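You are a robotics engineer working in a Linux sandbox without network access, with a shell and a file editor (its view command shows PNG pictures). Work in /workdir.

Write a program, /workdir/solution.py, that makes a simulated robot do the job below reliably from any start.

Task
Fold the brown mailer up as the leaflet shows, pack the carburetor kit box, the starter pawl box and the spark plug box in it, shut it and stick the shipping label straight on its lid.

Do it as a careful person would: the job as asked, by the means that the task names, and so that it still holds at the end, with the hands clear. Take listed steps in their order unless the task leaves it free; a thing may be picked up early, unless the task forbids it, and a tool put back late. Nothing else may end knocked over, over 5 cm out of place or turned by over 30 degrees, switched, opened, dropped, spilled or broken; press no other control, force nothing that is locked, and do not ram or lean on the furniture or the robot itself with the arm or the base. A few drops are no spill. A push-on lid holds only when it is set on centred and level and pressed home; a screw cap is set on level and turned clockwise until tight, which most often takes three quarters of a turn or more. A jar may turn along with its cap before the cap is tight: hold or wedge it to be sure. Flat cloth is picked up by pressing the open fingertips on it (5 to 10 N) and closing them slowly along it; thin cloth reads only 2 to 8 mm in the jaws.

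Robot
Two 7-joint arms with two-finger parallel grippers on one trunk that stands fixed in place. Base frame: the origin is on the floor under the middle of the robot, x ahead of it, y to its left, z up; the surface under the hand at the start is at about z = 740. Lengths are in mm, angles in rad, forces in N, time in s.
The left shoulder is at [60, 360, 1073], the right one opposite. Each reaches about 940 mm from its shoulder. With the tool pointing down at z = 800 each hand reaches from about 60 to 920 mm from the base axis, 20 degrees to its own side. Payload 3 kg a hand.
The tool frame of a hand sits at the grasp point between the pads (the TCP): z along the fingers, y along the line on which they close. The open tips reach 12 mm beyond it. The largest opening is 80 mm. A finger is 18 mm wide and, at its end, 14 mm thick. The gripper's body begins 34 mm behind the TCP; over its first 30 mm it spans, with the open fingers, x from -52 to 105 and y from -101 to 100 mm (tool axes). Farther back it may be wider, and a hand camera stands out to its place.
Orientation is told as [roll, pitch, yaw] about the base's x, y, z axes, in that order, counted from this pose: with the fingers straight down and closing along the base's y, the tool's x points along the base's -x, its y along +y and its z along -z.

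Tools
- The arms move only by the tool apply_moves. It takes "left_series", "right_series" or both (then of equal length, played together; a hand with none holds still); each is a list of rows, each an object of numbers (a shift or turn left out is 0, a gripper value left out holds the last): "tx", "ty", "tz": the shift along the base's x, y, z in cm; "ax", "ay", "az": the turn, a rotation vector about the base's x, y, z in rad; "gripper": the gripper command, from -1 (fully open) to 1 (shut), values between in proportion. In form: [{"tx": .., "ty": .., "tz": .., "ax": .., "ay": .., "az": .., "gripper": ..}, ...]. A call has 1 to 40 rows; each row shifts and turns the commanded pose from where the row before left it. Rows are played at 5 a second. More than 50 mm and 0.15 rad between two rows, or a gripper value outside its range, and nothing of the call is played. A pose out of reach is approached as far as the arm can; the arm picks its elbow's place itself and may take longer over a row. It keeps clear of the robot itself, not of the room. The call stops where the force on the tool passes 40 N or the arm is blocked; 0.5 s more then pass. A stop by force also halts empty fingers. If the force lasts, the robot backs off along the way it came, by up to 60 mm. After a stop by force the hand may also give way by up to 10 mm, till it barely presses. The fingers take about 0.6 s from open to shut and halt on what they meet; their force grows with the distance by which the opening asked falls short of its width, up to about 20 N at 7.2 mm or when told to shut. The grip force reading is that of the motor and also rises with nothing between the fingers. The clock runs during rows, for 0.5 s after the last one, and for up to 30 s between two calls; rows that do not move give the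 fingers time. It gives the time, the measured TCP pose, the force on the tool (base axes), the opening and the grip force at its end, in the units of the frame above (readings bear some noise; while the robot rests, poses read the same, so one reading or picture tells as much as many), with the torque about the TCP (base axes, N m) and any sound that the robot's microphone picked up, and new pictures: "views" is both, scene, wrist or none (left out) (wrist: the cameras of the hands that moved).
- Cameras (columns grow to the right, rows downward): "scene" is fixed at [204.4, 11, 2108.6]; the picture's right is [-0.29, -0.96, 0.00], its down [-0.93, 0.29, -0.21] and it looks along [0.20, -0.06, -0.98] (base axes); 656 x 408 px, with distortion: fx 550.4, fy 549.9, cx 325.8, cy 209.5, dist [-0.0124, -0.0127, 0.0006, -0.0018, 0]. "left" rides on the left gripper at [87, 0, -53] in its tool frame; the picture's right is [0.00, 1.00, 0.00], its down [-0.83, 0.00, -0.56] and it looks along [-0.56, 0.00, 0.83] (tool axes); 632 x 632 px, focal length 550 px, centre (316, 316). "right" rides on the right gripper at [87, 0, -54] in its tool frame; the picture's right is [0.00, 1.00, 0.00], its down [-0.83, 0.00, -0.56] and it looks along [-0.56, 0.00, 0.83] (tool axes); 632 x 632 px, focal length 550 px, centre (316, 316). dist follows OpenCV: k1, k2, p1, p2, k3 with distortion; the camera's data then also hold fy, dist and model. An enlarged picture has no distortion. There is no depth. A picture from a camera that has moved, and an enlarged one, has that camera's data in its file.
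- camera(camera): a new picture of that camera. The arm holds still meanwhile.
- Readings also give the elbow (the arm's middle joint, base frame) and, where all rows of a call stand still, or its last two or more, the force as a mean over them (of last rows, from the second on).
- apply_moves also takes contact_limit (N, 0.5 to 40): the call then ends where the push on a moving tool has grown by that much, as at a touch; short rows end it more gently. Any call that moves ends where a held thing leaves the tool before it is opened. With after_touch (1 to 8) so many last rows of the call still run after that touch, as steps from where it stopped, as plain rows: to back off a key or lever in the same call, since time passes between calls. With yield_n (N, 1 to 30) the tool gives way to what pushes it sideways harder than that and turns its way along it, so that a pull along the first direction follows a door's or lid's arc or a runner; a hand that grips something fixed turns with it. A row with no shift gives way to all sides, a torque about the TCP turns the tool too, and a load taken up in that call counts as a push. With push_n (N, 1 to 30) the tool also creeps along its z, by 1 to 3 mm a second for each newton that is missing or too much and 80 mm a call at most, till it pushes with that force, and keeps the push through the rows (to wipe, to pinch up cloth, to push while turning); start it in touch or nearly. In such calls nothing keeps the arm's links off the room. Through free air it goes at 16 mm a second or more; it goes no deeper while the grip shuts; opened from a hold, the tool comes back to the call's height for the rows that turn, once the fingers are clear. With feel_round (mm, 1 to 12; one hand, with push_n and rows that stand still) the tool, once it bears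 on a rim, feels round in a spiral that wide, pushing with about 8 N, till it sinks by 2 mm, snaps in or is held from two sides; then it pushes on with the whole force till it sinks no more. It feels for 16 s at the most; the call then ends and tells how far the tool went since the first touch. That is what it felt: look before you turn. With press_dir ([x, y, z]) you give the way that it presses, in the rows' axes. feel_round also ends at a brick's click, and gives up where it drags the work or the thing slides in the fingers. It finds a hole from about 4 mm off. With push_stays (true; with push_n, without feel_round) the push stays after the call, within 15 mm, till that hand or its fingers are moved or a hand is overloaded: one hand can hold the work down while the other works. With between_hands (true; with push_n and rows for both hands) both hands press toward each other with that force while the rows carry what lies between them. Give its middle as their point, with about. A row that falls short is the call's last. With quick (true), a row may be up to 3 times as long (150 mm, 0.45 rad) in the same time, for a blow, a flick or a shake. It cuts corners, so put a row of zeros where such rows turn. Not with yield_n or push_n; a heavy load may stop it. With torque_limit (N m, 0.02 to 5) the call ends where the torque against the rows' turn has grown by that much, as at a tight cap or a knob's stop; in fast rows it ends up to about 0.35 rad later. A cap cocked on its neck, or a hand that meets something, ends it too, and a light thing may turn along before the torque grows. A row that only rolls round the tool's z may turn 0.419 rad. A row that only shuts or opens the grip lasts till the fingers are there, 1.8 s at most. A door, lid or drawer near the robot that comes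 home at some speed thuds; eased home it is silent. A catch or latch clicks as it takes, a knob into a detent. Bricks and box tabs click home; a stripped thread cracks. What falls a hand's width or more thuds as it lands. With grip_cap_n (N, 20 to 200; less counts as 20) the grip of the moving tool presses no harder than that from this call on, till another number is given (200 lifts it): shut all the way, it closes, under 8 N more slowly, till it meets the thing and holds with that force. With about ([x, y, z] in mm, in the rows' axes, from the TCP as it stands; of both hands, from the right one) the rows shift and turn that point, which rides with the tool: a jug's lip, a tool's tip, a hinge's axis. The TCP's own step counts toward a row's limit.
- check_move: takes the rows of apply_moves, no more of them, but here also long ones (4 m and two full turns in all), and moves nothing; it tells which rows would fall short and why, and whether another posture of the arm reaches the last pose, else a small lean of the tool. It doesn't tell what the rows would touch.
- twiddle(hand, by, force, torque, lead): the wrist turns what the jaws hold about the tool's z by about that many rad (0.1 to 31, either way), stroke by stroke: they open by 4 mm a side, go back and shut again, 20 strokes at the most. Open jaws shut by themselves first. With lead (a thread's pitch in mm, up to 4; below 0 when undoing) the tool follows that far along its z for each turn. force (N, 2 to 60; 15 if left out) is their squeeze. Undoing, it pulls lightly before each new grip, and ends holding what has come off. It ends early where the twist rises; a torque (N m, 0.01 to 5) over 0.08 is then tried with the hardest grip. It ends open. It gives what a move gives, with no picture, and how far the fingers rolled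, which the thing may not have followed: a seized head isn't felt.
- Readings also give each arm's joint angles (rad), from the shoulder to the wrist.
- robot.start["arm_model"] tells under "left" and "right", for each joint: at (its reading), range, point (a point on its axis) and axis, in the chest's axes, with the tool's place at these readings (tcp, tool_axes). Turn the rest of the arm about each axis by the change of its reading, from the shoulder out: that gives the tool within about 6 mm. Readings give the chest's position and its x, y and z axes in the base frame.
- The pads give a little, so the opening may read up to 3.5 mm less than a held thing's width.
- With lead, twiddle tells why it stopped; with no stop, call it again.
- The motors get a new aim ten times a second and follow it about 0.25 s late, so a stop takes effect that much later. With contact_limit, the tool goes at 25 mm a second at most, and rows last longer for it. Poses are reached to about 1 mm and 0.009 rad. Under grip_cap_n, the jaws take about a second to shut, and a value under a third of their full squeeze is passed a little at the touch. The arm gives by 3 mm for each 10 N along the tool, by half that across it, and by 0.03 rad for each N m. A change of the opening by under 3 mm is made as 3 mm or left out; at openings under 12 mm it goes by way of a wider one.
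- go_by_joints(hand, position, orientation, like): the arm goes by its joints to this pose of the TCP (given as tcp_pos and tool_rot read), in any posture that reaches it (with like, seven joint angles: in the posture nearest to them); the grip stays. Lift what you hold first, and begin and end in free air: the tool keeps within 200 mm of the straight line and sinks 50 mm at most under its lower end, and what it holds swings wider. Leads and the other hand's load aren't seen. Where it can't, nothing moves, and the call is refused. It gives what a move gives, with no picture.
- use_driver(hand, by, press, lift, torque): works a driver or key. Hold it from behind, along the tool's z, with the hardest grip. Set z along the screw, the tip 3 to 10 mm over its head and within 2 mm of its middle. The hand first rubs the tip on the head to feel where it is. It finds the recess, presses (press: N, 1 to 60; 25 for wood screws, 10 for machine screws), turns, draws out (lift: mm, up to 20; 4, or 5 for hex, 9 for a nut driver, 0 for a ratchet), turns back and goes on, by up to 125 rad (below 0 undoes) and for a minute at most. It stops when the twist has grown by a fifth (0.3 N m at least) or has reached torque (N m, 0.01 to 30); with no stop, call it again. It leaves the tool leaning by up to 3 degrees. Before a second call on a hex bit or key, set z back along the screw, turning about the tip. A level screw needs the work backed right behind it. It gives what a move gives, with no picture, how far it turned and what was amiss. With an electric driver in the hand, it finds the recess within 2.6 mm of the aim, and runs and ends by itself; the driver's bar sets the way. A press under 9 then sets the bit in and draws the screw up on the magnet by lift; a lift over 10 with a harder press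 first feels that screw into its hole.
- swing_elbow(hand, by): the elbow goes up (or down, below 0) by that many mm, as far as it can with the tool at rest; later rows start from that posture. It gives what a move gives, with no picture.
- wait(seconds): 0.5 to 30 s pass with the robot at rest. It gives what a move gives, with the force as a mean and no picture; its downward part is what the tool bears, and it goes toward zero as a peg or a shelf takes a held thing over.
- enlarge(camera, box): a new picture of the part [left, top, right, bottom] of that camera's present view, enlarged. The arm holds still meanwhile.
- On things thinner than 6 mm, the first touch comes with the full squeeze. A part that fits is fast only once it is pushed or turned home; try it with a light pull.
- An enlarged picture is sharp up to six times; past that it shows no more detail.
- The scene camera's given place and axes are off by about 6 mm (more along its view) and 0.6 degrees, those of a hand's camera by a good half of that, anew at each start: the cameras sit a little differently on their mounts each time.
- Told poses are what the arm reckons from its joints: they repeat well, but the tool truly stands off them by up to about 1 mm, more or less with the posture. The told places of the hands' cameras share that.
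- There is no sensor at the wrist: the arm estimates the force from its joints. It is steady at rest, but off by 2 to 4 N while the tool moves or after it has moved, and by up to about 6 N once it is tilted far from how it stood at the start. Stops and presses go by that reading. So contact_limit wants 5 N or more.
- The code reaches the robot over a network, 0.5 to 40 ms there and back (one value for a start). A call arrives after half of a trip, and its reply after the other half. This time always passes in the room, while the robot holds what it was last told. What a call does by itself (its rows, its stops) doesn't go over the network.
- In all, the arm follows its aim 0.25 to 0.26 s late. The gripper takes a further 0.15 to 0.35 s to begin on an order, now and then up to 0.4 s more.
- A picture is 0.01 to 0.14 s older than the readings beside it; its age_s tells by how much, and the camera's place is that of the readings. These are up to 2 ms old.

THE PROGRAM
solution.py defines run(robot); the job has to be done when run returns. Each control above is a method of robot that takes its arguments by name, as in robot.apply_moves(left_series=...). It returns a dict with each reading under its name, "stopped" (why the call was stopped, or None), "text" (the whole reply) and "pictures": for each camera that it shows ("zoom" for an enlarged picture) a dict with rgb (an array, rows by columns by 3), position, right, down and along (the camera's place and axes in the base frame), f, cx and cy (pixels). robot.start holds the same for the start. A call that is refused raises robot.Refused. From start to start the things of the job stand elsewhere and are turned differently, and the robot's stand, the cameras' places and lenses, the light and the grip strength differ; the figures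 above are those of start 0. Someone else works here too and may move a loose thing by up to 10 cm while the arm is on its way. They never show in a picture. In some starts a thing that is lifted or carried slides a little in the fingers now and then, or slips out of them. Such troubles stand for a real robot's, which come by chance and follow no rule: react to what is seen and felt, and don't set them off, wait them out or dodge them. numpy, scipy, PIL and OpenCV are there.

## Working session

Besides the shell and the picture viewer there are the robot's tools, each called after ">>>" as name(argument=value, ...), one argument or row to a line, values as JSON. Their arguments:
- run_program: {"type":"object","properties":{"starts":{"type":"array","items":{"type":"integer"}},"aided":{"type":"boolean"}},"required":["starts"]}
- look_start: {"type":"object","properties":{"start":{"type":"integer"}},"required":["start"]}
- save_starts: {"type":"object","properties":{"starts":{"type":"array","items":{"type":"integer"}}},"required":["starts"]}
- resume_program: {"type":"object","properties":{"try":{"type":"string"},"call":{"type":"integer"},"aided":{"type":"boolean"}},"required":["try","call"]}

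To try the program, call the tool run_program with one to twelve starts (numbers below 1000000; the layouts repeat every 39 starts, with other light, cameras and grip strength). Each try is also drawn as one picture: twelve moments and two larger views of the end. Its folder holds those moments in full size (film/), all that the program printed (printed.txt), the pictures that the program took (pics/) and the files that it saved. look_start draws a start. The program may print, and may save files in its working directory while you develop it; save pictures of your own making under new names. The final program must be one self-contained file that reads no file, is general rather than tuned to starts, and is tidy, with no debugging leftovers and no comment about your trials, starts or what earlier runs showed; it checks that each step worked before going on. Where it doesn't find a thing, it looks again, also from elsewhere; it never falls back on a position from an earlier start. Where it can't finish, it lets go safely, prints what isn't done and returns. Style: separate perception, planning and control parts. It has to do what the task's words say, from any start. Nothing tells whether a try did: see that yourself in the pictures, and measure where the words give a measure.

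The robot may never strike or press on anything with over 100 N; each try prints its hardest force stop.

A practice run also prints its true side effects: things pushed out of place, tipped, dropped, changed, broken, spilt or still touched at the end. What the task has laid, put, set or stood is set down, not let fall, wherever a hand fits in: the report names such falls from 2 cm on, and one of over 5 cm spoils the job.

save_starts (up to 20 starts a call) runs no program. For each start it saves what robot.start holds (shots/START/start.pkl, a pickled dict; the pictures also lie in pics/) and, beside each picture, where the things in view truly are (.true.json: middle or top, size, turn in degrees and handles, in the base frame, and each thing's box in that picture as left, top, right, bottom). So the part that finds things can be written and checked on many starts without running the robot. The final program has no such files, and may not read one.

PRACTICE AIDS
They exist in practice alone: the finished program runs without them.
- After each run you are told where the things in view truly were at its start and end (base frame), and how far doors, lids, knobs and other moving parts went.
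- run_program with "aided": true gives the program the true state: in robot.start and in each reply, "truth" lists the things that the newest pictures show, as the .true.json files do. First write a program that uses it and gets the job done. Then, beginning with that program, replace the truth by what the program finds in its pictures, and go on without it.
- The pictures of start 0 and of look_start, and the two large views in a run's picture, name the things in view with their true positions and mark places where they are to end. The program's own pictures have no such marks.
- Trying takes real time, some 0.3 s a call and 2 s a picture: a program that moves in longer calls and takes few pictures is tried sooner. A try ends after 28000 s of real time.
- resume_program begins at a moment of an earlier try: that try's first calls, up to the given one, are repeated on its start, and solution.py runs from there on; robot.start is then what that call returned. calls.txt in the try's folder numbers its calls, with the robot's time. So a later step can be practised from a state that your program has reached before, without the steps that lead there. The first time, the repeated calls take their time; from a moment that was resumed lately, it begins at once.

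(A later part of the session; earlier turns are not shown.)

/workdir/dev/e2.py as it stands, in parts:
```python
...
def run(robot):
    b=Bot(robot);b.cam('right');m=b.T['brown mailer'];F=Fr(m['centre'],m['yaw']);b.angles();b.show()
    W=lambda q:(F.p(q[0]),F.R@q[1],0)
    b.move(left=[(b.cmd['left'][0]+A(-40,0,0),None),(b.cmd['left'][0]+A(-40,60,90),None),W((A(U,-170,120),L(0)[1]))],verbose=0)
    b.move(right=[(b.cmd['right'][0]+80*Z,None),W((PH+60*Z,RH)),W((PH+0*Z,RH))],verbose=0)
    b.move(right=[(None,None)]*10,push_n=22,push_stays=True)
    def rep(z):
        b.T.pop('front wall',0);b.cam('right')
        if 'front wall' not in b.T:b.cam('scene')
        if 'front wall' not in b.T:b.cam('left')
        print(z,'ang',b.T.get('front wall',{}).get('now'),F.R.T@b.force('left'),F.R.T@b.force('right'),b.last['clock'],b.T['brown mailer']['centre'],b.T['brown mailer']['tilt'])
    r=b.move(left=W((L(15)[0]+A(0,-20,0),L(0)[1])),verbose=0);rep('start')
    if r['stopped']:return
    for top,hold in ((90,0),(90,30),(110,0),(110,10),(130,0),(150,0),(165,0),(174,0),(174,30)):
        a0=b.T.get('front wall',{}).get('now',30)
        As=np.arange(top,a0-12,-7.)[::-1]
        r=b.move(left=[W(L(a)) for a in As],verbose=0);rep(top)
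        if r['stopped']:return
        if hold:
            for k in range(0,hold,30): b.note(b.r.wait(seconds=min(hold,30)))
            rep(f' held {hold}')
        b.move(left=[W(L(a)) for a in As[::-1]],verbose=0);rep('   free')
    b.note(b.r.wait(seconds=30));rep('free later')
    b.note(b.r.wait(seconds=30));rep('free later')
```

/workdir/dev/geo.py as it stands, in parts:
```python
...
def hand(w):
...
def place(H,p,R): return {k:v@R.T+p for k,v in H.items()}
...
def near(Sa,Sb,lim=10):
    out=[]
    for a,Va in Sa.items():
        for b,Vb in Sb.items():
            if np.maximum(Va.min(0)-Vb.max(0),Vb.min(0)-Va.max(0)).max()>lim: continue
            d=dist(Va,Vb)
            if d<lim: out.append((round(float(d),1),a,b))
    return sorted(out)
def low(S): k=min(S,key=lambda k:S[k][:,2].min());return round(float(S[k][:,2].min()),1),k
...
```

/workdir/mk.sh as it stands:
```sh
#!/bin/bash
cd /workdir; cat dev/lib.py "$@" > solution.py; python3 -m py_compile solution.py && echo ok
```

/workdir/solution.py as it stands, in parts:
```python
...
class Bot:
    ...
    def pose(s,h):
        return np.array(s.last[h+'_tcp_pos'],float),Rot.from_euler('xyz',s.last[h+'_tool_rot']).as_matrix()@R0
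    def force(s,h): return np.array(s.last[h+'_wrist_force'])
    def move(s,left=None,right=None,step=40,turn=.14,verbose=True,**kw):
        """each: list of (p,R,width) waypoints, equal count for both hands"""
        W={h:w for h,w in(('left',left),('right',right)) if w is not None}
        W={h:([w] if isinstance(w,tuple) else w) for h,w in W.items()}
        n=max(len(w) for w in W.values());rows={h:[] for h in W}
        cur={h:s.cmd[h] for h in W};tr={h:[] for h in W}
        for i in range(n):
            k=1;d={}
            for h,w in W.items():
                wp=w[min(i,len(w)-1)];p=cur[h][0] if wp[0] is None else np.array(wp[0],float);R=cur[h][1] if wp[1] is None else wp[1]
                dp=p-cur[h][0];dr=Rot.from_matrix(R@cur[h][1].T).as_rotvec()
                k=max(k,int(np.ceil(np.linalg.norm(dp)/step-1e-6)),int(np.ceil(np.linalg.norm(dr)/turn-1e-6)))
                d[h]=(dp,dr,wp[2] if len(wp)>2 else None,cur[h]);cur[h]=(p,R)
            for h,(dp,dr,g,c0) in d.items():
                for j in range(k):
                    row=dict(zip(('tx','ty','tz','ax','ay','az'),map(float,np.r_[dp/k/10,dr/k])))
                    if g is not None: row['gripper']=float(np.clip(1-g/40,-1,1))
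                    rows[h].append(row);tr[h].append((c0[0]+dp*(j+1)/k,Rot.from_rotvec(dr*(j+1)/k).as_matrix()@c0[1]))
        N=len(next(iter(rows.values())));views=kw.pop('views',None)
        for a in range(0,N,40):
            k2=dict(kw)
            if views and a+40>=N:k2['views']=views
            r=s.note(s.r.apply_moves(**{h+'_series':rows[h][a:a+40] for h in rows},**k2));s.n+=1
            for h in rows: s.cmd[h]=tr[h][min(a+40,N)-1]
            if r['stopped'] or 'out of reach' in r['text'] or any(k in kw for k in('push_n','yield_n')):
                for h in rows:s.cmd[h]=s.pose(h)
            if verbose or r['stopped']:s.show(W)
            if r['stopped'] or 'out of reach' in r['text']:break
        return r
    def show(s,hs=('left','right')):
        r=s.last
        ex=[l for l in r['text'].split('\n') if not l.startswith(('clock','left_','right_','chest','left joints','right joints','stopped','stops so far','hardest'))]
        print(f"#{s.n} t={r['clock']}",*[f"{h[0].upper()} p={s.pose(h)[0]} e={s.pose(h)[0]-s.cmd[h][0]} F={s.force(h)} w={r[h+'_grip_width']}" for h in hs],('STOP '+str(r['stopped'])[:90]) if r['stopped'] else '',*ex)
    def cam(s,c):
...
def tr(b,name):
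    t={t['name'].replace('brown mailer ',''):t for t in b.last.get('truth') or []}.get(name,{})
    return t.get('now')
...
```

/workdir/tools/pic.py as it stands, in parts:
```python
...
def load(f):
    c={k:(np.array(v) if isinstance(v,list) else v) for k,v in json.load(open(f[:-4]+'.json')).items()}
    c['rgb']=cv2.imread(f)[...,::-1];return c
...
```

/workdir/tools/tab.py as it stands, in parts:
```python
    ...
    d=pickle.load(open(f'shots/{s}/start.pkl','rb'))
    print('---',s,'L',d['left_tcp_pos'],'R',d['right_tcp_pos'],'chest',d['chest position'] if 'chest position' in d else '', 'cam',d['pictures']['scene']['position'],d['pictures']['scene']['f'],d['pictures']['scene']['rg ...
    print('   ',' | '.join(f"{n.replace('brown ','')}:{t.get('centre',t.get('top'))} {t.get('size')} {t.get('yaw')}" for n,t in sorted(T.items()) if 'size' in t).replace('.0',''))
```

View /workdir/runs/021_start24/film.png

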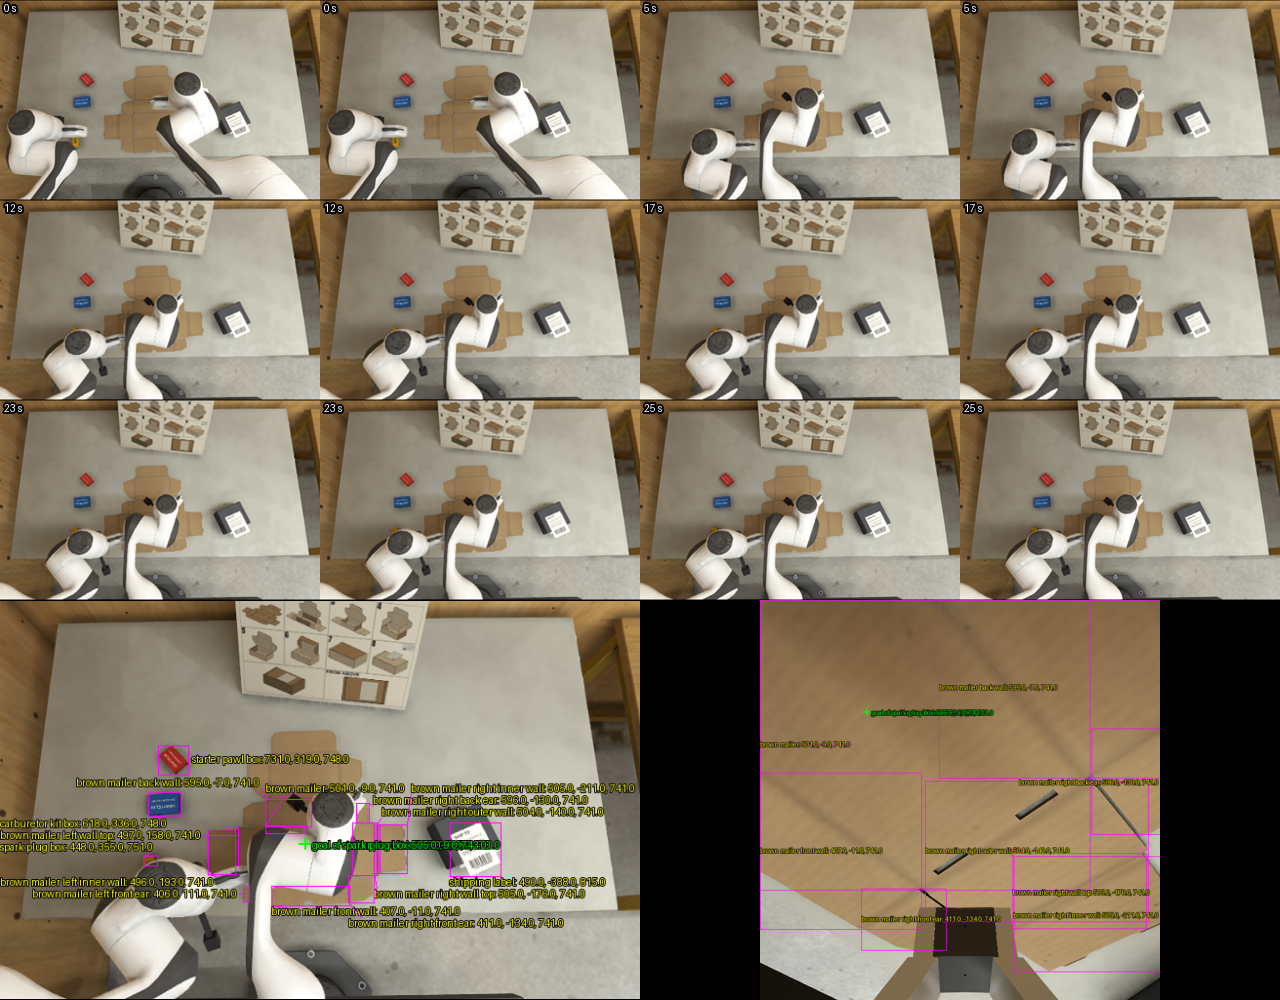

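```bash
cd /workdir; cp dev/lib.py dev/lib_old.py; cat > dev/lib.py <<'E'
import numpy as np, cv2
from collections import namedtuple
from scipy.spatial.transform import Rotation as Rot
np.set_printoptions(precision=1,suppress=True,linewidth=200)
R0=np.diag([-1.,1.,-1.])
Z=np.array([0,0,1.]);X=np.array([1.,0,0]);Y=np.array([0,1.,0])
rad=np.radians;deg=np.degrees
TIP=12.2
def A(*v): return np.array(v,float)
def sin(a): return np.sin(rad(a))
def cos(a): return np.cos(rad(a))
def unit(v): v=np.asarray(v,float); return v/np.linalg.norm(v)
def rot(axis,d): return Rot.from_rotvec(unit(axis)*rad(d)).as_matrix()
def down(yaw=0): return rot(Z,yaw)@R0
SIDE={'right':1,'left':-1};OTHER={'left':'right','right':'left'}
class Pose(namedtuple('Pose','p yaw lean w')):
    @property
    def R(s): return Rot.from_rotvec(rad(A(-s.lean[1],s.lean[0],0))).as_matrix()@down(s.yaw)
    def __add__(s,d): return s._replace(p=s.p+d)
    def grip(s,w): return s._replace(w=w)
    def mix(s,o,f): return Pose(s.p+(o.p-s.p)*f,s.yaw+(o.yaw-s.yaw)*f,s.lean+(o.lean-s.lean)*f,o.w)
def to_pose(h,p,R,w):
    up=-R[:,2];n=np.hypot(*up[:2]);lean=up[:2]/max(n,1e-9)*deg(np.arctan2(n,up[2]))
    Q=Rot.from_rotvec(rad(A(-lean[1],lean[0],0))).as_matrix().T@R@R0;yaw=deg(np.arctan2(Q[1,0],Q[0,0]));c=70*SIDE[h]
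    return Pose(np.array(p,float),(yaw-c+180)%360-180+c,lean,w)
class Fr:
    """mailer frame; side=-1 mirrors u"""
    def __init__(s,o,yaw,side=1,z0=740): s.o=A(o[0],o[1],z0);s.yaw=yaw;s.side=side;s.R=rot(Z,yaw)@np.diag([side,1.,1.])
    def of(s,h): return Fr(s.o,s.yaw,SIDE[h],s.o[2])
    def p(s,*v): return s.o+s.R@(A(*v) if len(v)==3 else np.asarray(v[0],float))
    def d(s,*v): return s.R@A(*v)
    def inv(s,p): return s.R.T@(p-s.o)
    def __call__(s,u,v,z,t=0,lean=(0,0),w=0,at=(0,0,TIP)):
        P=Pose(s.p(u,v,z),s.yaw+90+s.side*t,s.d(*lean,0)[:2],w)
        return P+(-P.R@(A(*at)*A(1,s.side,1)))
class Bot:
    def __init__(s,robot):
        s.r=robot;s.last=robot.start;s.n=0;s.T={};s.note(robot.start)
        s.cmd={h:s.pose(h)._replace(w=None) for h in SIDE}
    def note(s,r):
        s.last={**s.last,**r}
        for t in r.get('truth') or []: s.T[t['name'].replace('brown mailer ','')]=t
        return r
    def pose(s,h):
        return to_pose(h,s.last[h+'_tcp_pos'],Rot.from_euler('xyz',s.last[h+'_tool_rot']).as_matrix()@R0,s.last[h+'_grip_width'])
    def force(s,h): return np.array(s.last[h+'_wrist_force'])
    def move(s,left=None,right=None,step=40,turn=8,v=0,**kw):
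        W={h:([w] if isinstance(w,Pose) else w) for h,w in(('left',left),('right',right)) if w is not None}
        n=max(len(w) for w in W.values());tr={h:[s.cmd[h]] for h in W}
        for i in range(n):
            seg={h:(tr[h][-1],w[min(i,len(w)-1)]) for h,w in W.items()}
            k=max(max(1,np.ceil(np.linalg.norm(b.p-a.p)/step-1e-6),np.ceil((abs(b.yaw-a.yaw)**2+np.sum((b.lean-a.lean)**2))**.5/turn-1e-6)) for a,b in seg.values())
            for h,(a,b) in seg.items(): tr[h]+=[a.mix(b,(j+1)/k) for j in range(int(k))]
        def row(a,b):
            r=dict(zip(('tx','ty','tz','ax','ay','az'),map(float,np.r_[(b.p-a.p)/10,Rot.from_matrix(b.R@a.R.T).as_rotvec()])))
            if b.w is not None: r['gripper']=float(np.clip(1-b.w/40,-1,1))
            return r
        rows={h:[row(a,b) for a,b in zip(t,t[1:])] for h,t in tr.items()}
        N=len(next(iter(rows.values())));views=kw.pop('views',None)
        for a in range(0,N,40):
            k2=dict(kw)
            if views and a+40>=N:k2['views']=views
            r=s.note(s.r.apply_moves(**{h+'_series':rows[h][a:a+40] for h in rows},**k2));s.n+=1
            for h in rows: s.cmd[h]=tr[h][min(a+40,N)]
            bad=r['stopped'] or 'out of reach' in r['text']
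            if v or (bad and 'contact_limit' not in kw):s.show(W)
            if bad or any(k in kw for k in('push_n','yield_n')):
                for h in rows:s.cmd[h]=s.pose(h)._replace(w=s.cmd[h].w)
            if bad:
                if 'contact_limit' not in kw: raise Stop(str(r['stopped']))
                break
        return r
    def go(s,h,path,**kw): return s.move(**{h:path},**kw)
    def stay(s,h,n,**kw): return s.go(h,[s.cmd[h]]*n,**kw)
    def wait(s,t): s.n+=1;return s.note(s.r.wait(seconds=t))
    def show(s,hs=('left','right')):
        r=s.last
        ex=[l for l in r['text'].split('\n') if not l.startswith(('clock','left_','right_','chest','left joints','right joints','stopped','stops so far','hardest'))]
        print(f"#{s.n} t={r['clock']}",*[f"{h[0].upper()} p={s.pose(h).p} e={s.pose(h).p-s.cmd[h].p} F={s.force(h)} w={r[h+'_grip_width']} q={np.array(r[h+'_joint angles'])}" for h in hs],('STOP '+str(r['stopped'])[:140]) if r['stopped'] else '',*[e[:200] for e in ex])
    def cam(s,c):
        s.n+=1;return s.note(s.r.camera(camera=c))['pictures'][c]
    def zoom(s,c,box):
        s.n+=1;return s.note(s.r.enlarge(camera=c,box=[int(b) for b in box]))['pictures']['zoom']
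    def ang(s,*names):
        T={t['name'].replace('brown mailer ',''):t for t in s.last.get('truth') or []}
        return [T.get(n,{}).get('now') for n in names]
    def angles(s):
        T={t['name'].replace('brown mailer ',''):t for t in s.last.get('truth') or []}
        sh=lambda n:n.replace('left ','L').replace('right ','R').replace(' wall','').replace('wall ','').replace('front ear','fe').replace('back ear','be').replace('lid wing','wg').replace(' flap','')
        m=T.get('brown mailer',{})
        return ' '.join(f"{sh(n)}={T[n]['now']:.0f}" for n in sorted(T,key=sh) if abs(T[n].get('now',0))>=.5)+f" | {m.get('centre')} {m.get('yaw')} t{m.get('tilt')}"
class Stop(Exception): pass
def project(c,P):
    P=np.asarray(P,float)-c['position'];z=P@np.array(c['along']);x=P@np.array(c['right'])/z;y=P@np.array(c['down'])/z
    if 'dist' in c:
        k1,k2,p1,p2,k3=c['dist'];r2=x*x+y*y;q=1+r2*(k1+r2*(k2+r2*k3))
        x,y=x*q+2*p1*x*y+p2*(r2+2*x*x),y*q+p1*(r2+2*y*y)+2*p2*x*y
    return np.stack([c['cx']+c['f']*x,c['cy']+c.get('fy',c['f'])*y],-1)
def run(robot):
    b=Bot(robot)
    try: job(b)
    except Stop as e: print('ENDED',e)
E
cat >> dev/geo.py <<'E'
G=Fr((0,0),0,z0=0);GL=G.of('left')
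def at(P): return place(hand(P.w or 0),P.p,P.R)
E
cat > dev/e3.py <<'E'
def job(b):
    m=b.T['brown mailer'];F=Fr(m['centre'],m['yaw']);L=F.of('left')
    b.move(left=L(200,-120,200,90,w=80),right=F(30,10,150,0,(15,0)))
    b.go('right',F(20,20,8,0,(15,10)),step=25)
    b.stay('right',12,push_n=25,push_stays=True,press_dir=[0,0,-1],v=1)
    P=lambda v,z:L(60,v,z,90,(0,-3),80,(0,40,TIP))
    b.go('left',[P(-132,50),P(-132,6)],step=20)
    b.cam('left')
    for z in np.arange(4,-2.5,-1):
        b.go('left',[P(-132,z)]*3);print(z,(b.pose('left').p-b.cmd['left'].p).round(2).tolist(),F.R.T@b.force('left'))
    b.go('left',[P(-132,3),P(-132,1.2)])
    for v in np.arange(-129,-122.5,1):
        b.go('left',[P(v,1.2)]*3);print(v,(F.R.T@(b.pose('left').p-b.cmd['left'].p)).round(2).tolist(),F.R.T@b.force('left'),F.R.T@b.force('right'),b.ang('front wall'))
    b.cam('left')
    for z in np.arange(2.2,14,1):
        b.go('left',[P(-123+z*z/130,z)]*3);print(z,(F.R.T@(b.pose('left').p-b.cmd['left'].p)).round(2).tolist(),F.R.T@b.force('left'),b.ang('front wall'))
        if round(z) in (3,5,8):b.cam('left')
E
./mk.sh dev/e3.py
```

```text
ok
```

>>> run_program(
  starts=[24],
  aided=true,
)

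```text
start 24: the program ran to its end; ended at 10 s after 4 calls; force stops 0; side effects: po box is still touched; picture: runs/022_start24/film.png
truly, at the start (base frame, mm): brown mailer middle [501.0, -9.0, 741.0], turned -89.0 degrees; carburetor kit box middle [618.0, 336.0, 748.0], turned 94.0 degrees; brown mailer inside top [505.0, -9.0, 743.0], turned -89.0 degrees; starter pawl box middle [731.0, 319.0, 748.0], turned 43.0 degrees; spark plug box middle [448.0, 355.0, 751.0], turned -173.0 degrees; shipping label middle [490.0, -388.0, 815.0], turned -67.0 degrees; brown mailer right outer wall middle [504.0, -140.0, 741.0], turned to 0.0 degrees (shut 90.0, open 0.0); brown mailer right back ear middle [596.0, -130.0, 741.0], turned to 0.0 degrees (shut 90.0, open 0.0); brown mailer right wall top middle [505.0, -176.0, 741.0], turned to 0.0 degrees (shut 90.0, open 0.0); brown mailer left inner wall middle [496.0, 193.0, 741.0], turned to 0.0 degrees (shut 90.0, open 0.0); brown mailer right inner wall middle [505.0, -211.0, 741.0], turned to 0.0 degrees (shut 90.0, open 0.0); brown mailer back wall middle [595.0, -7.0, 741.0], turned to -0.0 degrees (shut 90.0, open 0.0); brown mailer left wall top middle [497.0, 158.0, 741.0], turned to 0.0 degrees (shut 90.0, open 0.0); brown mailer right lid wing middle [691.0, -116.0, 741.0], turned to 0.0 degrees (shut 90.0, open 0.0); brown mailer front wall middle [407.0, -11.0, 741.0], turned to 0.0 degrees (shut 90.0, open 0.0); brown mailer left outer wall middle [498.0, 122.0, 741.0], turned to 0.0 degrees (shut 90.0, open 0.0)
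truly, at the end (base frame, mm): brown mailer middle [501.0, -9.0, 741.0], turned -89.0 degrees; carburetor kit box middle [618.0, 336.0, 748.0], turned 94.0 degrees; brown mailer inside top [505.0, -9.0, 743.0], turned -89.0 degrees; starter pawl box middle [731.0, 319.0, 748.0], turned 43.0 degrees; spark plug box middle [448.0, 355.0, 751.0], turned -173.0 degrees; shipping label middle [490.0, -388.0, 815.0], turned -67.0 degrees; brown mailer back wall middle [596.0, -7.0, 742.0], turned to 0.0 degrees (shut 90.0, open 0.0); brown mailer front wall middle [408.0, -11.0, 742.0], turned to 0.0 degrees (shut 90.0, open 0.0); brown mailer left outer wall middle [499.0, 122.0, 742.0], turned to 0.0 degrees (shut 90.0, open 0.0); brown mailer right front ear middle [411.0, -133.0, 742.0], turned to 0.0 degrees (shut 90.0, open 0.0); brown mailer left wall top middle [498.0, 158.0, 742.0], turned to -0.0 degrees (shut 90.0, open 0.0); brown mailer left back ear middle [591.0, 116.0, 742.0], turned to 0.0 degrees (shut 90.0, open 0.0); brown mailer lid middle [688.0, -5.0, 742.0], turned to -0.0 degrees (shut 90.0, open 0.0); brown mailer left inner wall middle [497.0, 193.0, 742.0], turned to -0.0 degrees (shut 90.0, open 0.0); brown mailer right inner wall middle [506.0, -211.0, 742.0], turned to -0.0 degrees (shut 90.0, open 0.0); brown mailer right lid wing middle [691.0, -116.0, 742.0], turned to 0.0 degrees (shut 90.0, open 0.0)
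truly, parts that move: brown mailer right outer wall turns from 90 (shut) to 0 (open) degrees: 0 at the start, 0 to 0 on the way, 0 at the end; brown mailer right back ear turns from 90 (shut) to 0 (open) degrees: 0 at the start, 0 to 0 on the way, 0 at the end; brown mailer right wall top turns from 90 (shut) to 0 (open) degrees: 0 at the start, 0 to 0 on the way, -0 at the end; brown mailer left inner wall turns from 90 (shut) to 0 (open) degrees: 0 at the start, 0 to 0 on the way, -0 at the end; brown mailer right inner wall turns from 90 (shut) to 0 (open) degrees: 0 at the start, 0 to 0 on the way, -0 at the end; brown mailer back wall turns from 90 (shut) to 0 (open) degrees: -0 at the start, -0 to -0 on the way, 0 at the end; brown mailer left wall top turns from 90 (shut) to 0 (open) degrees: 0 at the start, 0 to 0 on the way, -0 at the end; brown mailer right lid wing turns from 90 (shut) to 0 (open) degrees: 0 at the start, 0 to 0 on the way, 0 at the end
#3 t=7.8 R p=[523.1 -31.4 756.3] e=[-0.4  0.4 -3.3] F=[-9.6 -3.4 24.8] w=0.0 q=[0.4 0.6 0.2 2.1 0.4 0.5 0.1] 
#4 t=10.3 L p=[403.   64.4 821.3] e=[-4.3 15.  61. ] F=[0.5 0.4 1.1] w=79.9 q=[ 0.6  0.2  0.1  2.6 -0.2  0.3 -0.7]  left hand out of reach, approached as far as the arm can: row 10 (row 10: the arm would meet the other arm; short by 3.0 mm and 0.0 rad)
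ENDED None
```

```bash
cd /workdir; cat > dev/dry.py <<'E'
"""kinematic dry run of solution-style code: python3 dev/dry.py start [state.pkl]"""
import sys,pickle,json,copy
sys.path.insert(0,'/workdir/dev')
from geo import *
CH=A(0,0,1073)
class Arm:
    def __init__(s,m,q):
        s.at=np.array(m['at']);s.rg=np.array(m['range']);s.pt=np.array(m['point'])+CH;s.ax=np.array(m['axis']);s.ax/=np.linalg.norm(s.ax,axis=1)[:,None]
        s.tcp=np.array(m['tcp'])+CH;s.R=Rot.from_matrix(np.array(m['tool_axes']).T).as_matrix();s.q=np.array(q,float)
    def fk(s,q):
        R=np.eye(3);t=np.zeros(3);P=[];Ax=[]
        for i in range(7):
            P.append(R@s.pt[i]+t);Ax.append(R@s.ax[i]);Q=Rot.from_rotvec(s.ax[i]*(q[i]-s.at[i])).as_matrix()
            t=t+R@(s.pt[i]-Q@s.pt[i]);R=R@Q
        return R@s.tcp+t,R@s.R,np.array(P),np.array(Ax)
    def ik(s,p,R):
        for it in range(30):
            c,C,P,Ax=s.fk(s.q);e=np.r_[(p-c)/300,Rot.from_matrix(R@C.T).as_rotvec()]
            if np.linalg.norm(e)<1e-3:break
            J=np.r_[np.cross(Ax,c-P).T/300,Ax.T];dq=J.T@np.linalg.solve(J@J.T+1e-4*np.eye(6),e)
            s.q=np.clip(s.q+dq/max(1,abs(dq).max()/.2),s.rg[:,0],s.rg[:,1])
        return np.linalg.norm(e)
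    def links(s,side):
        c,C,P,Ax=s.fk(s.q);a=Ax[5]*side
        return [(P[3],P[3]*.45+P[4]*.55,62),(P[3]*.45+P[4]*.55+a*45,P[4]+a*70,45),(P[4],P[4]+a*60,52),(P[4],c-C[:,2]*215,50),(c-C[:,2]*155,c-C[:,2]*245,48)]
def seg(a,b,c,d):
    t=np.linspace(0,1,12)[:,None];return np.linalg.norm((a+(b-a)*t)[:,None]-(c+(d-c)*t)[None],axis=2).min()
class Fake:
    class Refused(Exception):pass
    def __init__(s,n,state=None):
        st=pickle.load(open(f'/workdir/shots/{n}/start.pkl','rb'));s.model=st['arm_model']
        st['truth']=json.load(open(f'/workdir/shots/{n}/pics/000_scene.true.json'))
        if isinstance(st['truth'],dict):st['truth']=st['truth']['things']
        if state: st.update(state)
        s.start=st;s.s=dict(st);s.n=0
        s.arm={h:Arm(s.model[h],st[h+'_joint angles']) for h in SIDE}
        s.P={h:(np.array(st[h+'_tcp_pos']),Rot.from_euler('xyz',st[h+'_tool_rot']).as_matrix()@R0) for h in SIDE};s.obst={};s.log=[]
    def apply_moves(s,left_series=None,right_series=None,**kw):
        s.n+=1;S={h:r for h,r in(('left',left_series),('right',right_series)) if r};worst={}
        def note(k,v,i,lim):
            if v<lim and (k not in worst or v<worst[k][0]):worst[k]=(round(float(v),2),i)
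        for i in range(len(next(iter(S.values())))):
            for h,rows in S.items():
                r=rows[i];d=A(*[r.get(k,0) for k in('tx','ty','tz')])*10;a=A(*[r.get(k,0) for k in('ax','ay','az')])
                assert np.linalg.norm(d)<=50 and np.linalg.norm(a)<=.15,(d,a)
                s.P[h]=(s.P[h][0]+d,Rot.from_rotvec(a).as_matrix()@s.P[h][1])
                if 'gripper' in r:s.s[h+'_grip_width']=round(40*(1-r['gripper']),1)
                note(h+' reach',-s.arm[h].ik(*s.P[h]),i,-.004)
                m=np.minimum(s.arm[h].q-s.arm[h].rg[:,0],s.arm[h].rg[:,1]-s.arm[h].q);note(f'{h} j{m.argmin()+1}',m.min(),i,.15)
            H={h:place(hand(s.s[h+'_grip_width']),*s.P[h]) for h in SIDE};K={h:s.arm[h].links(SIDE[h]) for h in SIDE}
            for d,a,b in near(H['left'],H['right'],28)[:1]:note('hands '+a+'/'+b,d,i,28)
            note('arms',min(seg(a,b,c,d)-r-q for a,b,r in K['left'] for c,d,q in K['right']),i,25)
            for h in S:
                z,k=low({k:v for k,v in H[h].items() if k[0]!='f'});note(f'{h} {k} table',z-740,i,8)
                note(h+' arm table',min(min(a[2],b[2])-r for a,b,r in K[h])-740,i,25)
                note(h+' trunk',min(seg(a,b,A(0,0,600),A(0,0,1200))-r for a,b,r in K[h])-110,i,30)
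                for d,a,b in near(H[h],s.obst,8)[:1]:note(f'{h} {a}/{b}',d,i,8)
        if worst:print(f'   DRY call {s.n}:',worst)
        for h in SIDE:
            s.s[h+'_tcp_pos']=s.P[h][0].tolist();s.s[h+'_tool_rot']=Rot.from_matrix(s.P[h][1]@R0).as_euler('xyz').tolist();s.s[h+'_joint angles']=s.arm[h].q.tolist()
        return dict(s.s)
    def camera(s,camera): s.n+=1;return dict(s.s)
    def wait(s,seconds): s.n+=1;return dict(s.s)
if __name__=='__main__':
    import builtins,io
    g={'__name__':'sol'};exec(open('/workdir/solution.py').read(),g)
    quiet='-v' not in sys.argv
    if quiet:g['print']=lambda *a,**k:None
    st=pickle.load(open(sys.argv[2],'rb')) if len(sys.argv)>2 and sys.argv[2]!='-v' else None
    f=Fake(int(sys.argv[1]),st);g['run'](f);print('dry done',f.n,'calls',{h:f.arm[h].q.round(2).tolist() for h in SIDE})
E
python3 dev/dry.py 24 | head -8; python3 - <<'E'
s=open('dev/e3.py').read()
s=s.replace("F(20,20,8,0,(15,10))","F(60,45,8,0,(15,12))")
open('dev/e3.py','w').write(s)
E
./mk.sh dev/e3.py; python3 dev/dry.py 24 | head
```

```text
   DRY call 4: {'hands body/body': (2.6, 12), 'arms': (12.46, 12)}
   DRY call 6: {'hands body/body': (3.4, 0), 'arms': (13.44, 0)}
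   DRY call 7: {'hands body/body': (3.5, 0), 'arms': (13.58, 0)}
   DRY call 8: {'hands body/body': (3.5, 0), 'arms': (13.73, 2)}
   DRY call 9: {'hands body/body': (3.6, 0), 'arms': (13.89, 2)}
   DRY call 10: {'hands body/body': (3.6, 0), 'arms': (14.05, 0)}
   DRY call 11: {'hands body/body': (3.7, 0), 'arms': (14.23, 2)}
   DRY call 12: {'hands body/body': (3.7, 0), 'arms': (14.41, 0)}
ok
   DRY call 16: {'hands body/body': (27.3, 0)}
   DRY call 17: {'hands body/body': (26.3, 0)}
   DRY call 18: {'hands body/body': (25.3, 0)}
   DRY call 19: {'hands body/body': (24.3, 0)}
   DRY call 20: {'hands body/body': (23.3, 0)}
   DRY call 22: {'hands body/body': (23.2, 0)}
   DRY call 23: {'hands body/body': (23.1, 0)}
   DRY call 25: {'hands body/body': (23.0, 0)}
   DRY call 26: {'hands body/body': (22.9, 0)}
   DRY call 28: {'hands body/body': (22.7, 0)}
```

```bash
cd /workdir; sed -i 's/L(60,v,z,90/L(75,v,z,90/' dev/e3.py; ./mk.sh dev/e3.py; python3 dev/dry.py 24 | tail -3
```

```text
ok
dry done 36 calls {'right': [0.31, 0.65, 0.17, 2.04, 0.41, 0.59, 0.08], 'left': [0.61, 0.42, 0.04, 2.5, -0.27, 0.19, -0.64]}
```

>>> run_program(
  starts=[24],
  aided=true,
)

```text
start 24: the program ran to its end; ended at 42 s after 36 calls; force stops 0; side effects: po box is still touched; picture: runs/023_start24/film.png
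truly, at the start (base frame, mm): brown mailer middle [501.0, -9.0, 741.0], turned -89.0 degrees; carburetor kit box middle [618.0, 336.0, 748.0], turned 94.0 degrees; brown mailer inside top [505.0, -9.0, 743.0], turned -89.0 degrees; starter pawl box middle [731.0, 319.0, 748.0], turned 43.0 degrees; spark plug box middle [448.0, 355.0, 751.0], turned -173.0 degrees; shipping label middle [490.0, -388.0, 815.0], turned -67.0 degrees; brown mailer right outer wall middle [504.0, -140.0, 741.0], turned to 0.0 degrees (shut 90.0, open 0.0); brown mailer right back ear middle [596.0, -130.0, 741.0], turned to 0.0 degrees (shut 90.0, open 0.0); brown mailer right wall top middle [505.0, -176.0, 741.0], turned to 0.0 degrees (shut 90.0, open 0.0); brown mailer left inner wall middle [496.0, 193.0, 741.0], turned to 0.0 degrees (shut 90.0, open 0.0); brown mailer right inner wall middle [505.0, -211.0, 741.0], turned to 0.0 degrees (shut 90.0, open 0.0); brown mailer back wall middle [595.0, -7.0, 741.0], turned to -0.0 degrees (shut 90.0, open 0.0); brown mailer left wall top middle [497.0, 158.0, 741.0], turned to 0.0 degrees (shut 90.0, open 0.0); brown mailer right lid wing middle [691.0, -116.0, 741.0], turned to 0.0 degrees (shut 90.0, open 0.0); brown mailer front wall middle [407.0, -11.0, 741.0], turned to 0.0 degrees (shut 90.0, open 0.0); brown mailer left outer wall middle [498.0, 122.0, 741.0], turned to 0.0 degrees (shut 90.0, open 0.0)
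truly, at the end (base frame, mm): brown mailer middle [502.0, -9.0, 742.0], turned -89.0 degrees; carburetor kit box middle [618.0, 336.0, 748.0], turned 94.0 degrees; brown mailer inside top [506.0, -8.0, 743.0], turned -89.0 degrees; starter pawl box middle [731.0, 319.0, 748.0], turned 43.0 degrees; spark plug box middle [448.0, 355.0, 751.0], turned -173.0 degrees; shipping label middle [490.0, -388.0, 815.0], turned -67.0 degrees; brown mailer left front ear middle [408.0, 113.0, 742.0], turned to -0.0 degrees (shut 90.0, open 0.0); brown mailer right back ear middle [597.0, -130.0, 742.0], turned to 0.0 degrees (shut 90.0, open 0.0); brown mailer front wall middle [409.0, -10.0, 742.0], turned to 0.4 degrees (shut 90.0, open 0.0); brown mailer back wall middle [597.0, -7.0, 741.0], turned to 0.0 degrees (shut 90.0, open 0.0); brown mailer right outer wall middle [504.0, -139.0, 742.0], turned to 0.0 degrees (shut 90.0, open 0.0); brown mailer left outer wall middle [501.0, 122.0, 742.0], turned to -0.0 degrees (shut 90.0, open 0.0); brown mailer left wall top middle [500.0, 158.0, 742.0], turned to -0.0 degrees (shut 90.0, open 0.0); brown mailer right lid wing middle [691.0, -117.0, 742.0], turned to 0.0 degrees (shut 90.0, open 0.0); brown mailer right front ear middle [411.0, -132.0, 742.0], turned to 0.0 degrees (shut 90.0, open 0.0); brown mailer lid middle [689.0, -6.0, 742.0], turned to -0.0 degrees (shut 90.0, open 0.0)
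truly, parts that move: brown mailer right outer wall turns from 90 (shut) to 0 (open) degrees: 0 at the start, 0 to 0 on the way, 0 at the end; brown mailer right back ear turns from 90 (shut) to 0 (open) degrees: 0 at the start, 0 to 0 on the way, 0 at the end; brown mailer right wall top turns from 90 (shut) to 0 (open) degrees: 0 at the start, 0 to 0 on the way, -0 at the end; brown mailer left inner wall turns from 90 (shut) to 0 (open) degrees: 0 at the start, 0 to 0 on the way, 0 at the end; brown mailer right inner wall turns from 90 (shut) to 0 (open) degrees: 0 at the start, 0 to 0 on the way, -0 at the end; brown mailer back wall turns from 90 (shut) to 0 (open) degrees: -0 at the start, -0 to -0 on the way, 0 at the end; brown mailer left wall top turns from 90 (shut) to 0 (open) degrees: 0 at the start, 0 to 0 on the way, -0 at the end; brown mailer right lid wing turns from 90 (shut) to 0 (open) degrees: 0 at the start, 0 to 0 on the way, 0 at the end
#3 t=7.9 R p=[549.3 -71.7 756.6] e=[-0.3 -0.4 -2.9] F=[-10.3  -4.8  26.7] w=0.0 q=[0.3 0.7 0.2 2.  0.4 0.6 0.1] 
4.0 [-1.11, -0.97, 0.72] [-1.3  0.9  1.1]
3.0 [-1.11, -1.17, 0.12] [-1.5  0.7  0.8]
2.0 [-1.51, -0.67, 0.32] [-1.5  0.5  0.6]
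1.0 [-0.81, -0.97, 0.82] [-1.2  0.5  0.5]
0.0 [-1.41, -1.17, 1.02] [-0.9  0.7  0.2]
-1.0 [-1.01, -1.37, 1.62] [-1.8  2.   4.3]
-2.0 [-1.01, -1.37, 2.62] [-1.8  2.   4.4]
-129.0 [0.2, -1.52, 0.02] [-0.7  0.8  1.1] [ 3.9 -8.8 23.9] [-0.0]
-128.0 [0.12, -1.31, 0.52] [-0.4  0.6  0.8] [ 3.9 -8.8 24. ] [-0.0]
-127.0 [0.34, -1.22, 0.32] [-1.1  0.8  0.6] [ 3.9 -8.8 23.9] [-0.0]
-126.0 [0.25, -1.22, 0.62] [-1.3  1.1  0.6] [ 3.9 -8.6 23.9] [-0.0]
-125.0 [0.26, -1.72, 0.92] [-1.1  1.4  0.6] [ 4.  -8.6 23.9] [-0.0]
-124.0 [0.48, -1.92, 0.12] [-1.9 -0.1  0.6] [ 4.  -8.4 23.8] [0.0]
-123.0 [-0.22, -2.51, 0.42] [-2.6 -1.8  0.9] [ 3.7 -7.9 23.5] [0.1]
2.2 [0.8, -1.76, 0.52] [-0.6  0.3  1.2] [0.4]
3.2 [0.8, -1.5, -0.18] [-0.5 -0.1  1.2] [0.4]
4.2 [1.01, -1.16, 0.02] [0.7 1.3 1.2] [0.4]
5.2 [1.1, -1.64, 0.42] [0.6 1.6 1.3] [0.4]
6.2 [1.01, -1.12, 0.82] [0.9 1.4 1.6] [0.4]
7.2 [1.01, -1.23, -0.18] [0.9 1.4 1.7] [0.4]
8.2 [1.22, -1.25, 0.72] [1.  1.4 1.2] [0.4]
9.2 [1.11, -1.58, 0.82] [0.7 1.8 1.5] [0.4]
10.2 [1.11, -1.63, 0.32] [0.1 2.  1.3] [0.4]
11.2 [0.92, -1.39, 0.72] [-0.2  1.5  0.7] [0.4]
12.2 [0.92, -1.57, -0.38] [-0.2  1.5  0.6] [0.4]
13.2 [1.03, -1.37, 0.22] [-0.7  1.4  0.9] [0.4]
```

```bash
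cd /workdir; cat > dev/e3.py <<'E'
def here(b):
    m=b.T['brown mailer'];return Fr(m['centre'],m['yaw'])
def job(b):
    F=here(b);L=F.of('left')
    b.move(left=L(200,-120,200,0),right=F(30,10,150,0,(15,0)))
    def hold(n):
        F=here(b);b.go('right',[F(45,40,40,0,(15,12)),F(45,40,8,0,(15,12))],step=25)
        b.stay('right',10,push_n=n,push_stays=True,press_dir=[0,0,-1])
    def trial(name,mk,edge,part,h='left',over=4,fw=.6,step=4):
        b.go(h,[mk(edge+14,50),mk(edge+14,6)],step=25)
        b.go(h,mk(edge+14,-1.5),step=3);f0=b.force(h)
        b.go(h,mk(edge-over,-.7),step=4);f1=b.force(h);b.cam(h)
        b.go(h,mk(edge-over-fw*10,10),step=step);f2=b.force(h);a=b.ang(*part)
        b.go(h,mk(edge-over-fw*20,20),step=step);f3=b.force(h)
        print(name,F.R.T@f0,F.R.T@f1,F.R.T@f2,F.R.T@f3,a,b.ang(*part),b.T['brown mailer']['centre'],b.T['brown mailer']['yaw'])
        b.go(h,[mk(edge+20,20),mk(edge+20,80)]);print('   rest',b.ang(*part))
        return (b.ang(*part)[0] or 0)>1.5
    for name,f in(('side',lambda L:lambda e,z:L(40,-e,z,0,(0,0),0,(-9,0,TIP))),('pad',lambda L:lambda e,z:L(70,-e,z,90,(0,-3),80,(0,53,TIP))+L.d(0,-13,0))):
        hold(15);ok=trial(name,f(here(b).of('left')),126.3,['front wall']);b.go('right',b.cmd['right']+30*Z)
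        if ok:break
    for name,f in(('side',lambda L:lambda e,z:L(e,0,z,90,(0,0),0,(-9,0,TIP))),('outer',lambda L:lambda e,z:L(e,0,z,0,(1,0),0,(0,13.3,TIP))),('pad',lambda L:lambda e,z:L(e+13,0,z,0,(3,0),80,(0,-53,TIP)))):
        hold(15);ok=trial(name,f(here(b).of('left')),232.3,['left outer wall','left wall top','left inner wall']);b.go('right',b.cmd['right']+30*Z)
        if ok:break
E
./mk.sh dev/e3.py; python3 dev/dry.py 24 | tail
```

```text
ok
   DRY call 16: {'hands body/body': (17.5, 4)}
   DRY call 18: {'hands body/body': (10.9, 3)}
   DRY call 19: {'hands body/body': (9.0, 1)}
dry done 51 calls {'right': [0.34, 0.58, 0.17, 2.05, 0.41, 0.63, 0.12], 'left': [-0.23, 0.26, 0.52, 2.53, -0.21, 0.38, 0.48]}
```

>>> run_program(
  starts=[24],
  aided=true,
)

```text
start 24: the program ran to its end; ended at 11 s after 6 calls; force stops 1, the hardest at 40 N; side effects: po box is still touched; picture: runs/024_start24/film.png
truly, at the start (base frame, mm): brown mailer middle [501.0, -9.0, 741.0], turned -89.0 degrees; carburetor kit box middle [618.0, 336.0, 748.0], turned 94.0 degrees; brown mailer inside top [505.0, -9.0, 743.0], turned -89.0 degrees; starter pawl box middle [731.0, 319.0, 748.0], turned 43.0 degrees; spark plug box middle [448.0, 355.0, 751.0], turned -173.0 degrees; shipping label middle [490.0, -388.0, 815.0], turned -67.0 degrees; brown mailer right outer wall middle [504.0, -140.0, 741.0], turned to 0.0 degrees (shut 90.0, open 0.0); brown mailer right back ear middle [596.0, -130.0, 741.0], turned to 0.0 degrees (shut 90.0, open 0.0); brown mailer right wall top middle [505.0, -176.0, 741.0], turned to 0.0 degrees (shut 90.0, open 0.0); brown mailer left inner wall middle [496.0, 193.0, 741.0], turned to 0.0 degrees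 (shut 90.0, open 0.0); brown mailer right inner wall middle [505.0, -211.0, 741.0], turned to 0.0 degrees (shut 90.0, open 0.0); brown mailer back wall middle [595.0, -7.0, 741.0], turned to -0.0 degrees (shut 90.0, open 0.0); brown mailer left wall top middle [497.0, 158.0, 741.0], turned to 0.0 degrees (shut 90.0, open 0.0); brown mailer right lid wing middle [691.0, -116.0, 741.0], turned to 0.0 degrees (shut 90.0, open 0.0); brown mailer front wall middle [407.0, -11.0, 741.0], turned to 0.0 degrees (shut 90.0, open 0.0); brown mailer left outer wall middle [498.0, 122.0, 741.0], turned to 0.0 degrees (shut 90.0, open 0.0)
truly, at the end (base frame, mm): brown mailer middle [502.0, -9.0, 741.0], turned -89.0 degrees; carburetor kit box middle [618.0, 336.0, 748.0], turned 94.0 degrees; brown mailer inside top [506.0, -9.0, 743.0], turned -89.0 degrees; starter pawl box middle [731.0, 319.0, 748.0], turned 43.0 degrees; spark plug box middle [448.0, 355.0, 751.0], turned -173.0 degrees; shipping label middle [490.0, -388.0, 815.0], turned -67.0 degrees; brown mailer front wall middle [408.0, -11.0, 742.0], turned to 0.0 degrees (shut 90.0, open 0.0); brown mailer back wall middle [596.0, -7.0, 742.0], turned to 0.0 degrees (shut 90.0, open 0.0); brown mailer right outer wall middle [505.0, -140.0, 742.0], turned to 0.0 degrees (shut 90.0, open 0.0); brown mailer left front ear middle [406.0, 111.0, 742.0], turned to 0.0 degrees (shut 90.0, open 0.0); brown mailer lid middle [688.0, -5.0, 742.0], turned to -0.0 degrees (shut 90.0, open 0.0); brown mailer right front ear middle [412.0, -134.0, 742.0], turned to 0.0 degrees (shut 90.0, open 0.0); brown mailer right lid wing middle [691.0, -116.0, 742.0], turned to 0.0 degrees (shut 90.0, open 0.0); brown mailer right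 inner wall middle [506.0, -211.0, 742.0], turned to -0.0 degrees (shut 90.0, open 0.0); brown mailer left outer wall middle [499.0, 122.0, 742.0], turned to 0.0 degrees (shut 90.0, open 0.0); brown mailer left back ear middle [591.0, 115.0, 742.0], turned to 0.0 degrees (shut 90.0, open 0.0)
truly, parts that move: brown mailer right outer wall turns from 90 (shut) to 0 (open) degrees: 0 at the start, 0 to 0 on the way, 0 at the end; brown mailer right back ear turns from 90 (shut) to 0 (open) degrees: 0 at the start, 0 to 0 on the way, 0 at the end; brown mailer right wall top turns from 90 (shut) to 0 (open) degrees: 0 at the start, 0 to 0 on the way, -0 at the end; brown mailer left inner wall turns from 90 (shut) to 0 (open) degrees: 0 at the start, 0 to 0 on the way, 0 at the end; brown mailer right inner wall turns from 90 (shut) to 0 (open) degrees: 0 at the start, 0 to 0 on the way, -0 at the end; brown mailer back wall turns from 90 (shut) to 0 (open) degrees: -0 at the start, -0 to -0 on the way, 0 at the end; brown mailer left wall top turns from 90 (shut) to 0 (open) degrees: 0 at the start, 0 to 0 on the way, 0 at the end; brown mailer right lid wing turns from 90 (shut) to 0 (open) degrees: 0 at the start, 0 to 0 on the way, 0 at the end
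#6 t=11.1 L p=[359.2  28.8 752.6] e=[-9.8  0.1  1.1] F=[1.8 0.3 1.7] w=0.0 q=[ 0.5  0.5  0.2  2.5 -0.5  0.2  1.2] STOP stopped in row 4 (left hand): the force on the tool passed its limit at 40 N (the readings are from after the stop); the commanded pose is n
ENDED stopped in row 4 (left hand): the force on the tool passed its limit at 40 N (the readings are from after the stop); the commanded pose is now the measured one
```

```bash
cd /workdir; python3 - <<'E'
s=open('dev/e3.py').read()
s=s.replace("""        b.go(h,mk(edge+14,-1.5),step=3);f0=b.force(h)
        b.go(h,mk(edge-over,-.7),step=4);f1=b.force(h);b.cam(h)
""","""        z0=.8+(.7 if name=='pad' else 0)
        b.go(h,[mk(edge+14,z0+.5),mk(edge+5,z0+.5)],step=3);f0=b.force(h);e=b.pose(h).p-mk(edge+5,z0).p
        b.go(h,mk(edge-over,z0+.5-e[2]),step=4);f1=b.force(h);b.cam(h);print('   dz',e,b.pose(h).p-mk(edge-over,z0).p)
""").replace("L(70,-e,z,90,(0,-3)","L(88,-e,z,90,(0,-3)").replace("F(45,40,40,0,(15,12)),F(45,40,8,0,(15,12))","F(55,45,40,0,(15,12)),F(55,45,8,0,(15,12))")
open('dev/e3.py','w').write(s)
E
./mk.sh dev/e3.py; python3 dev/dry.py 24 | tail
```

```text
ok
dry done 51 calls {'right': [0.33, 0.58, 0.16, 2.05, 0.41, 0.64, 0.1], 'left': [-0.23, 0.26, 0.52, 2.53, -0.2, 0.38, 0.48]}
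```

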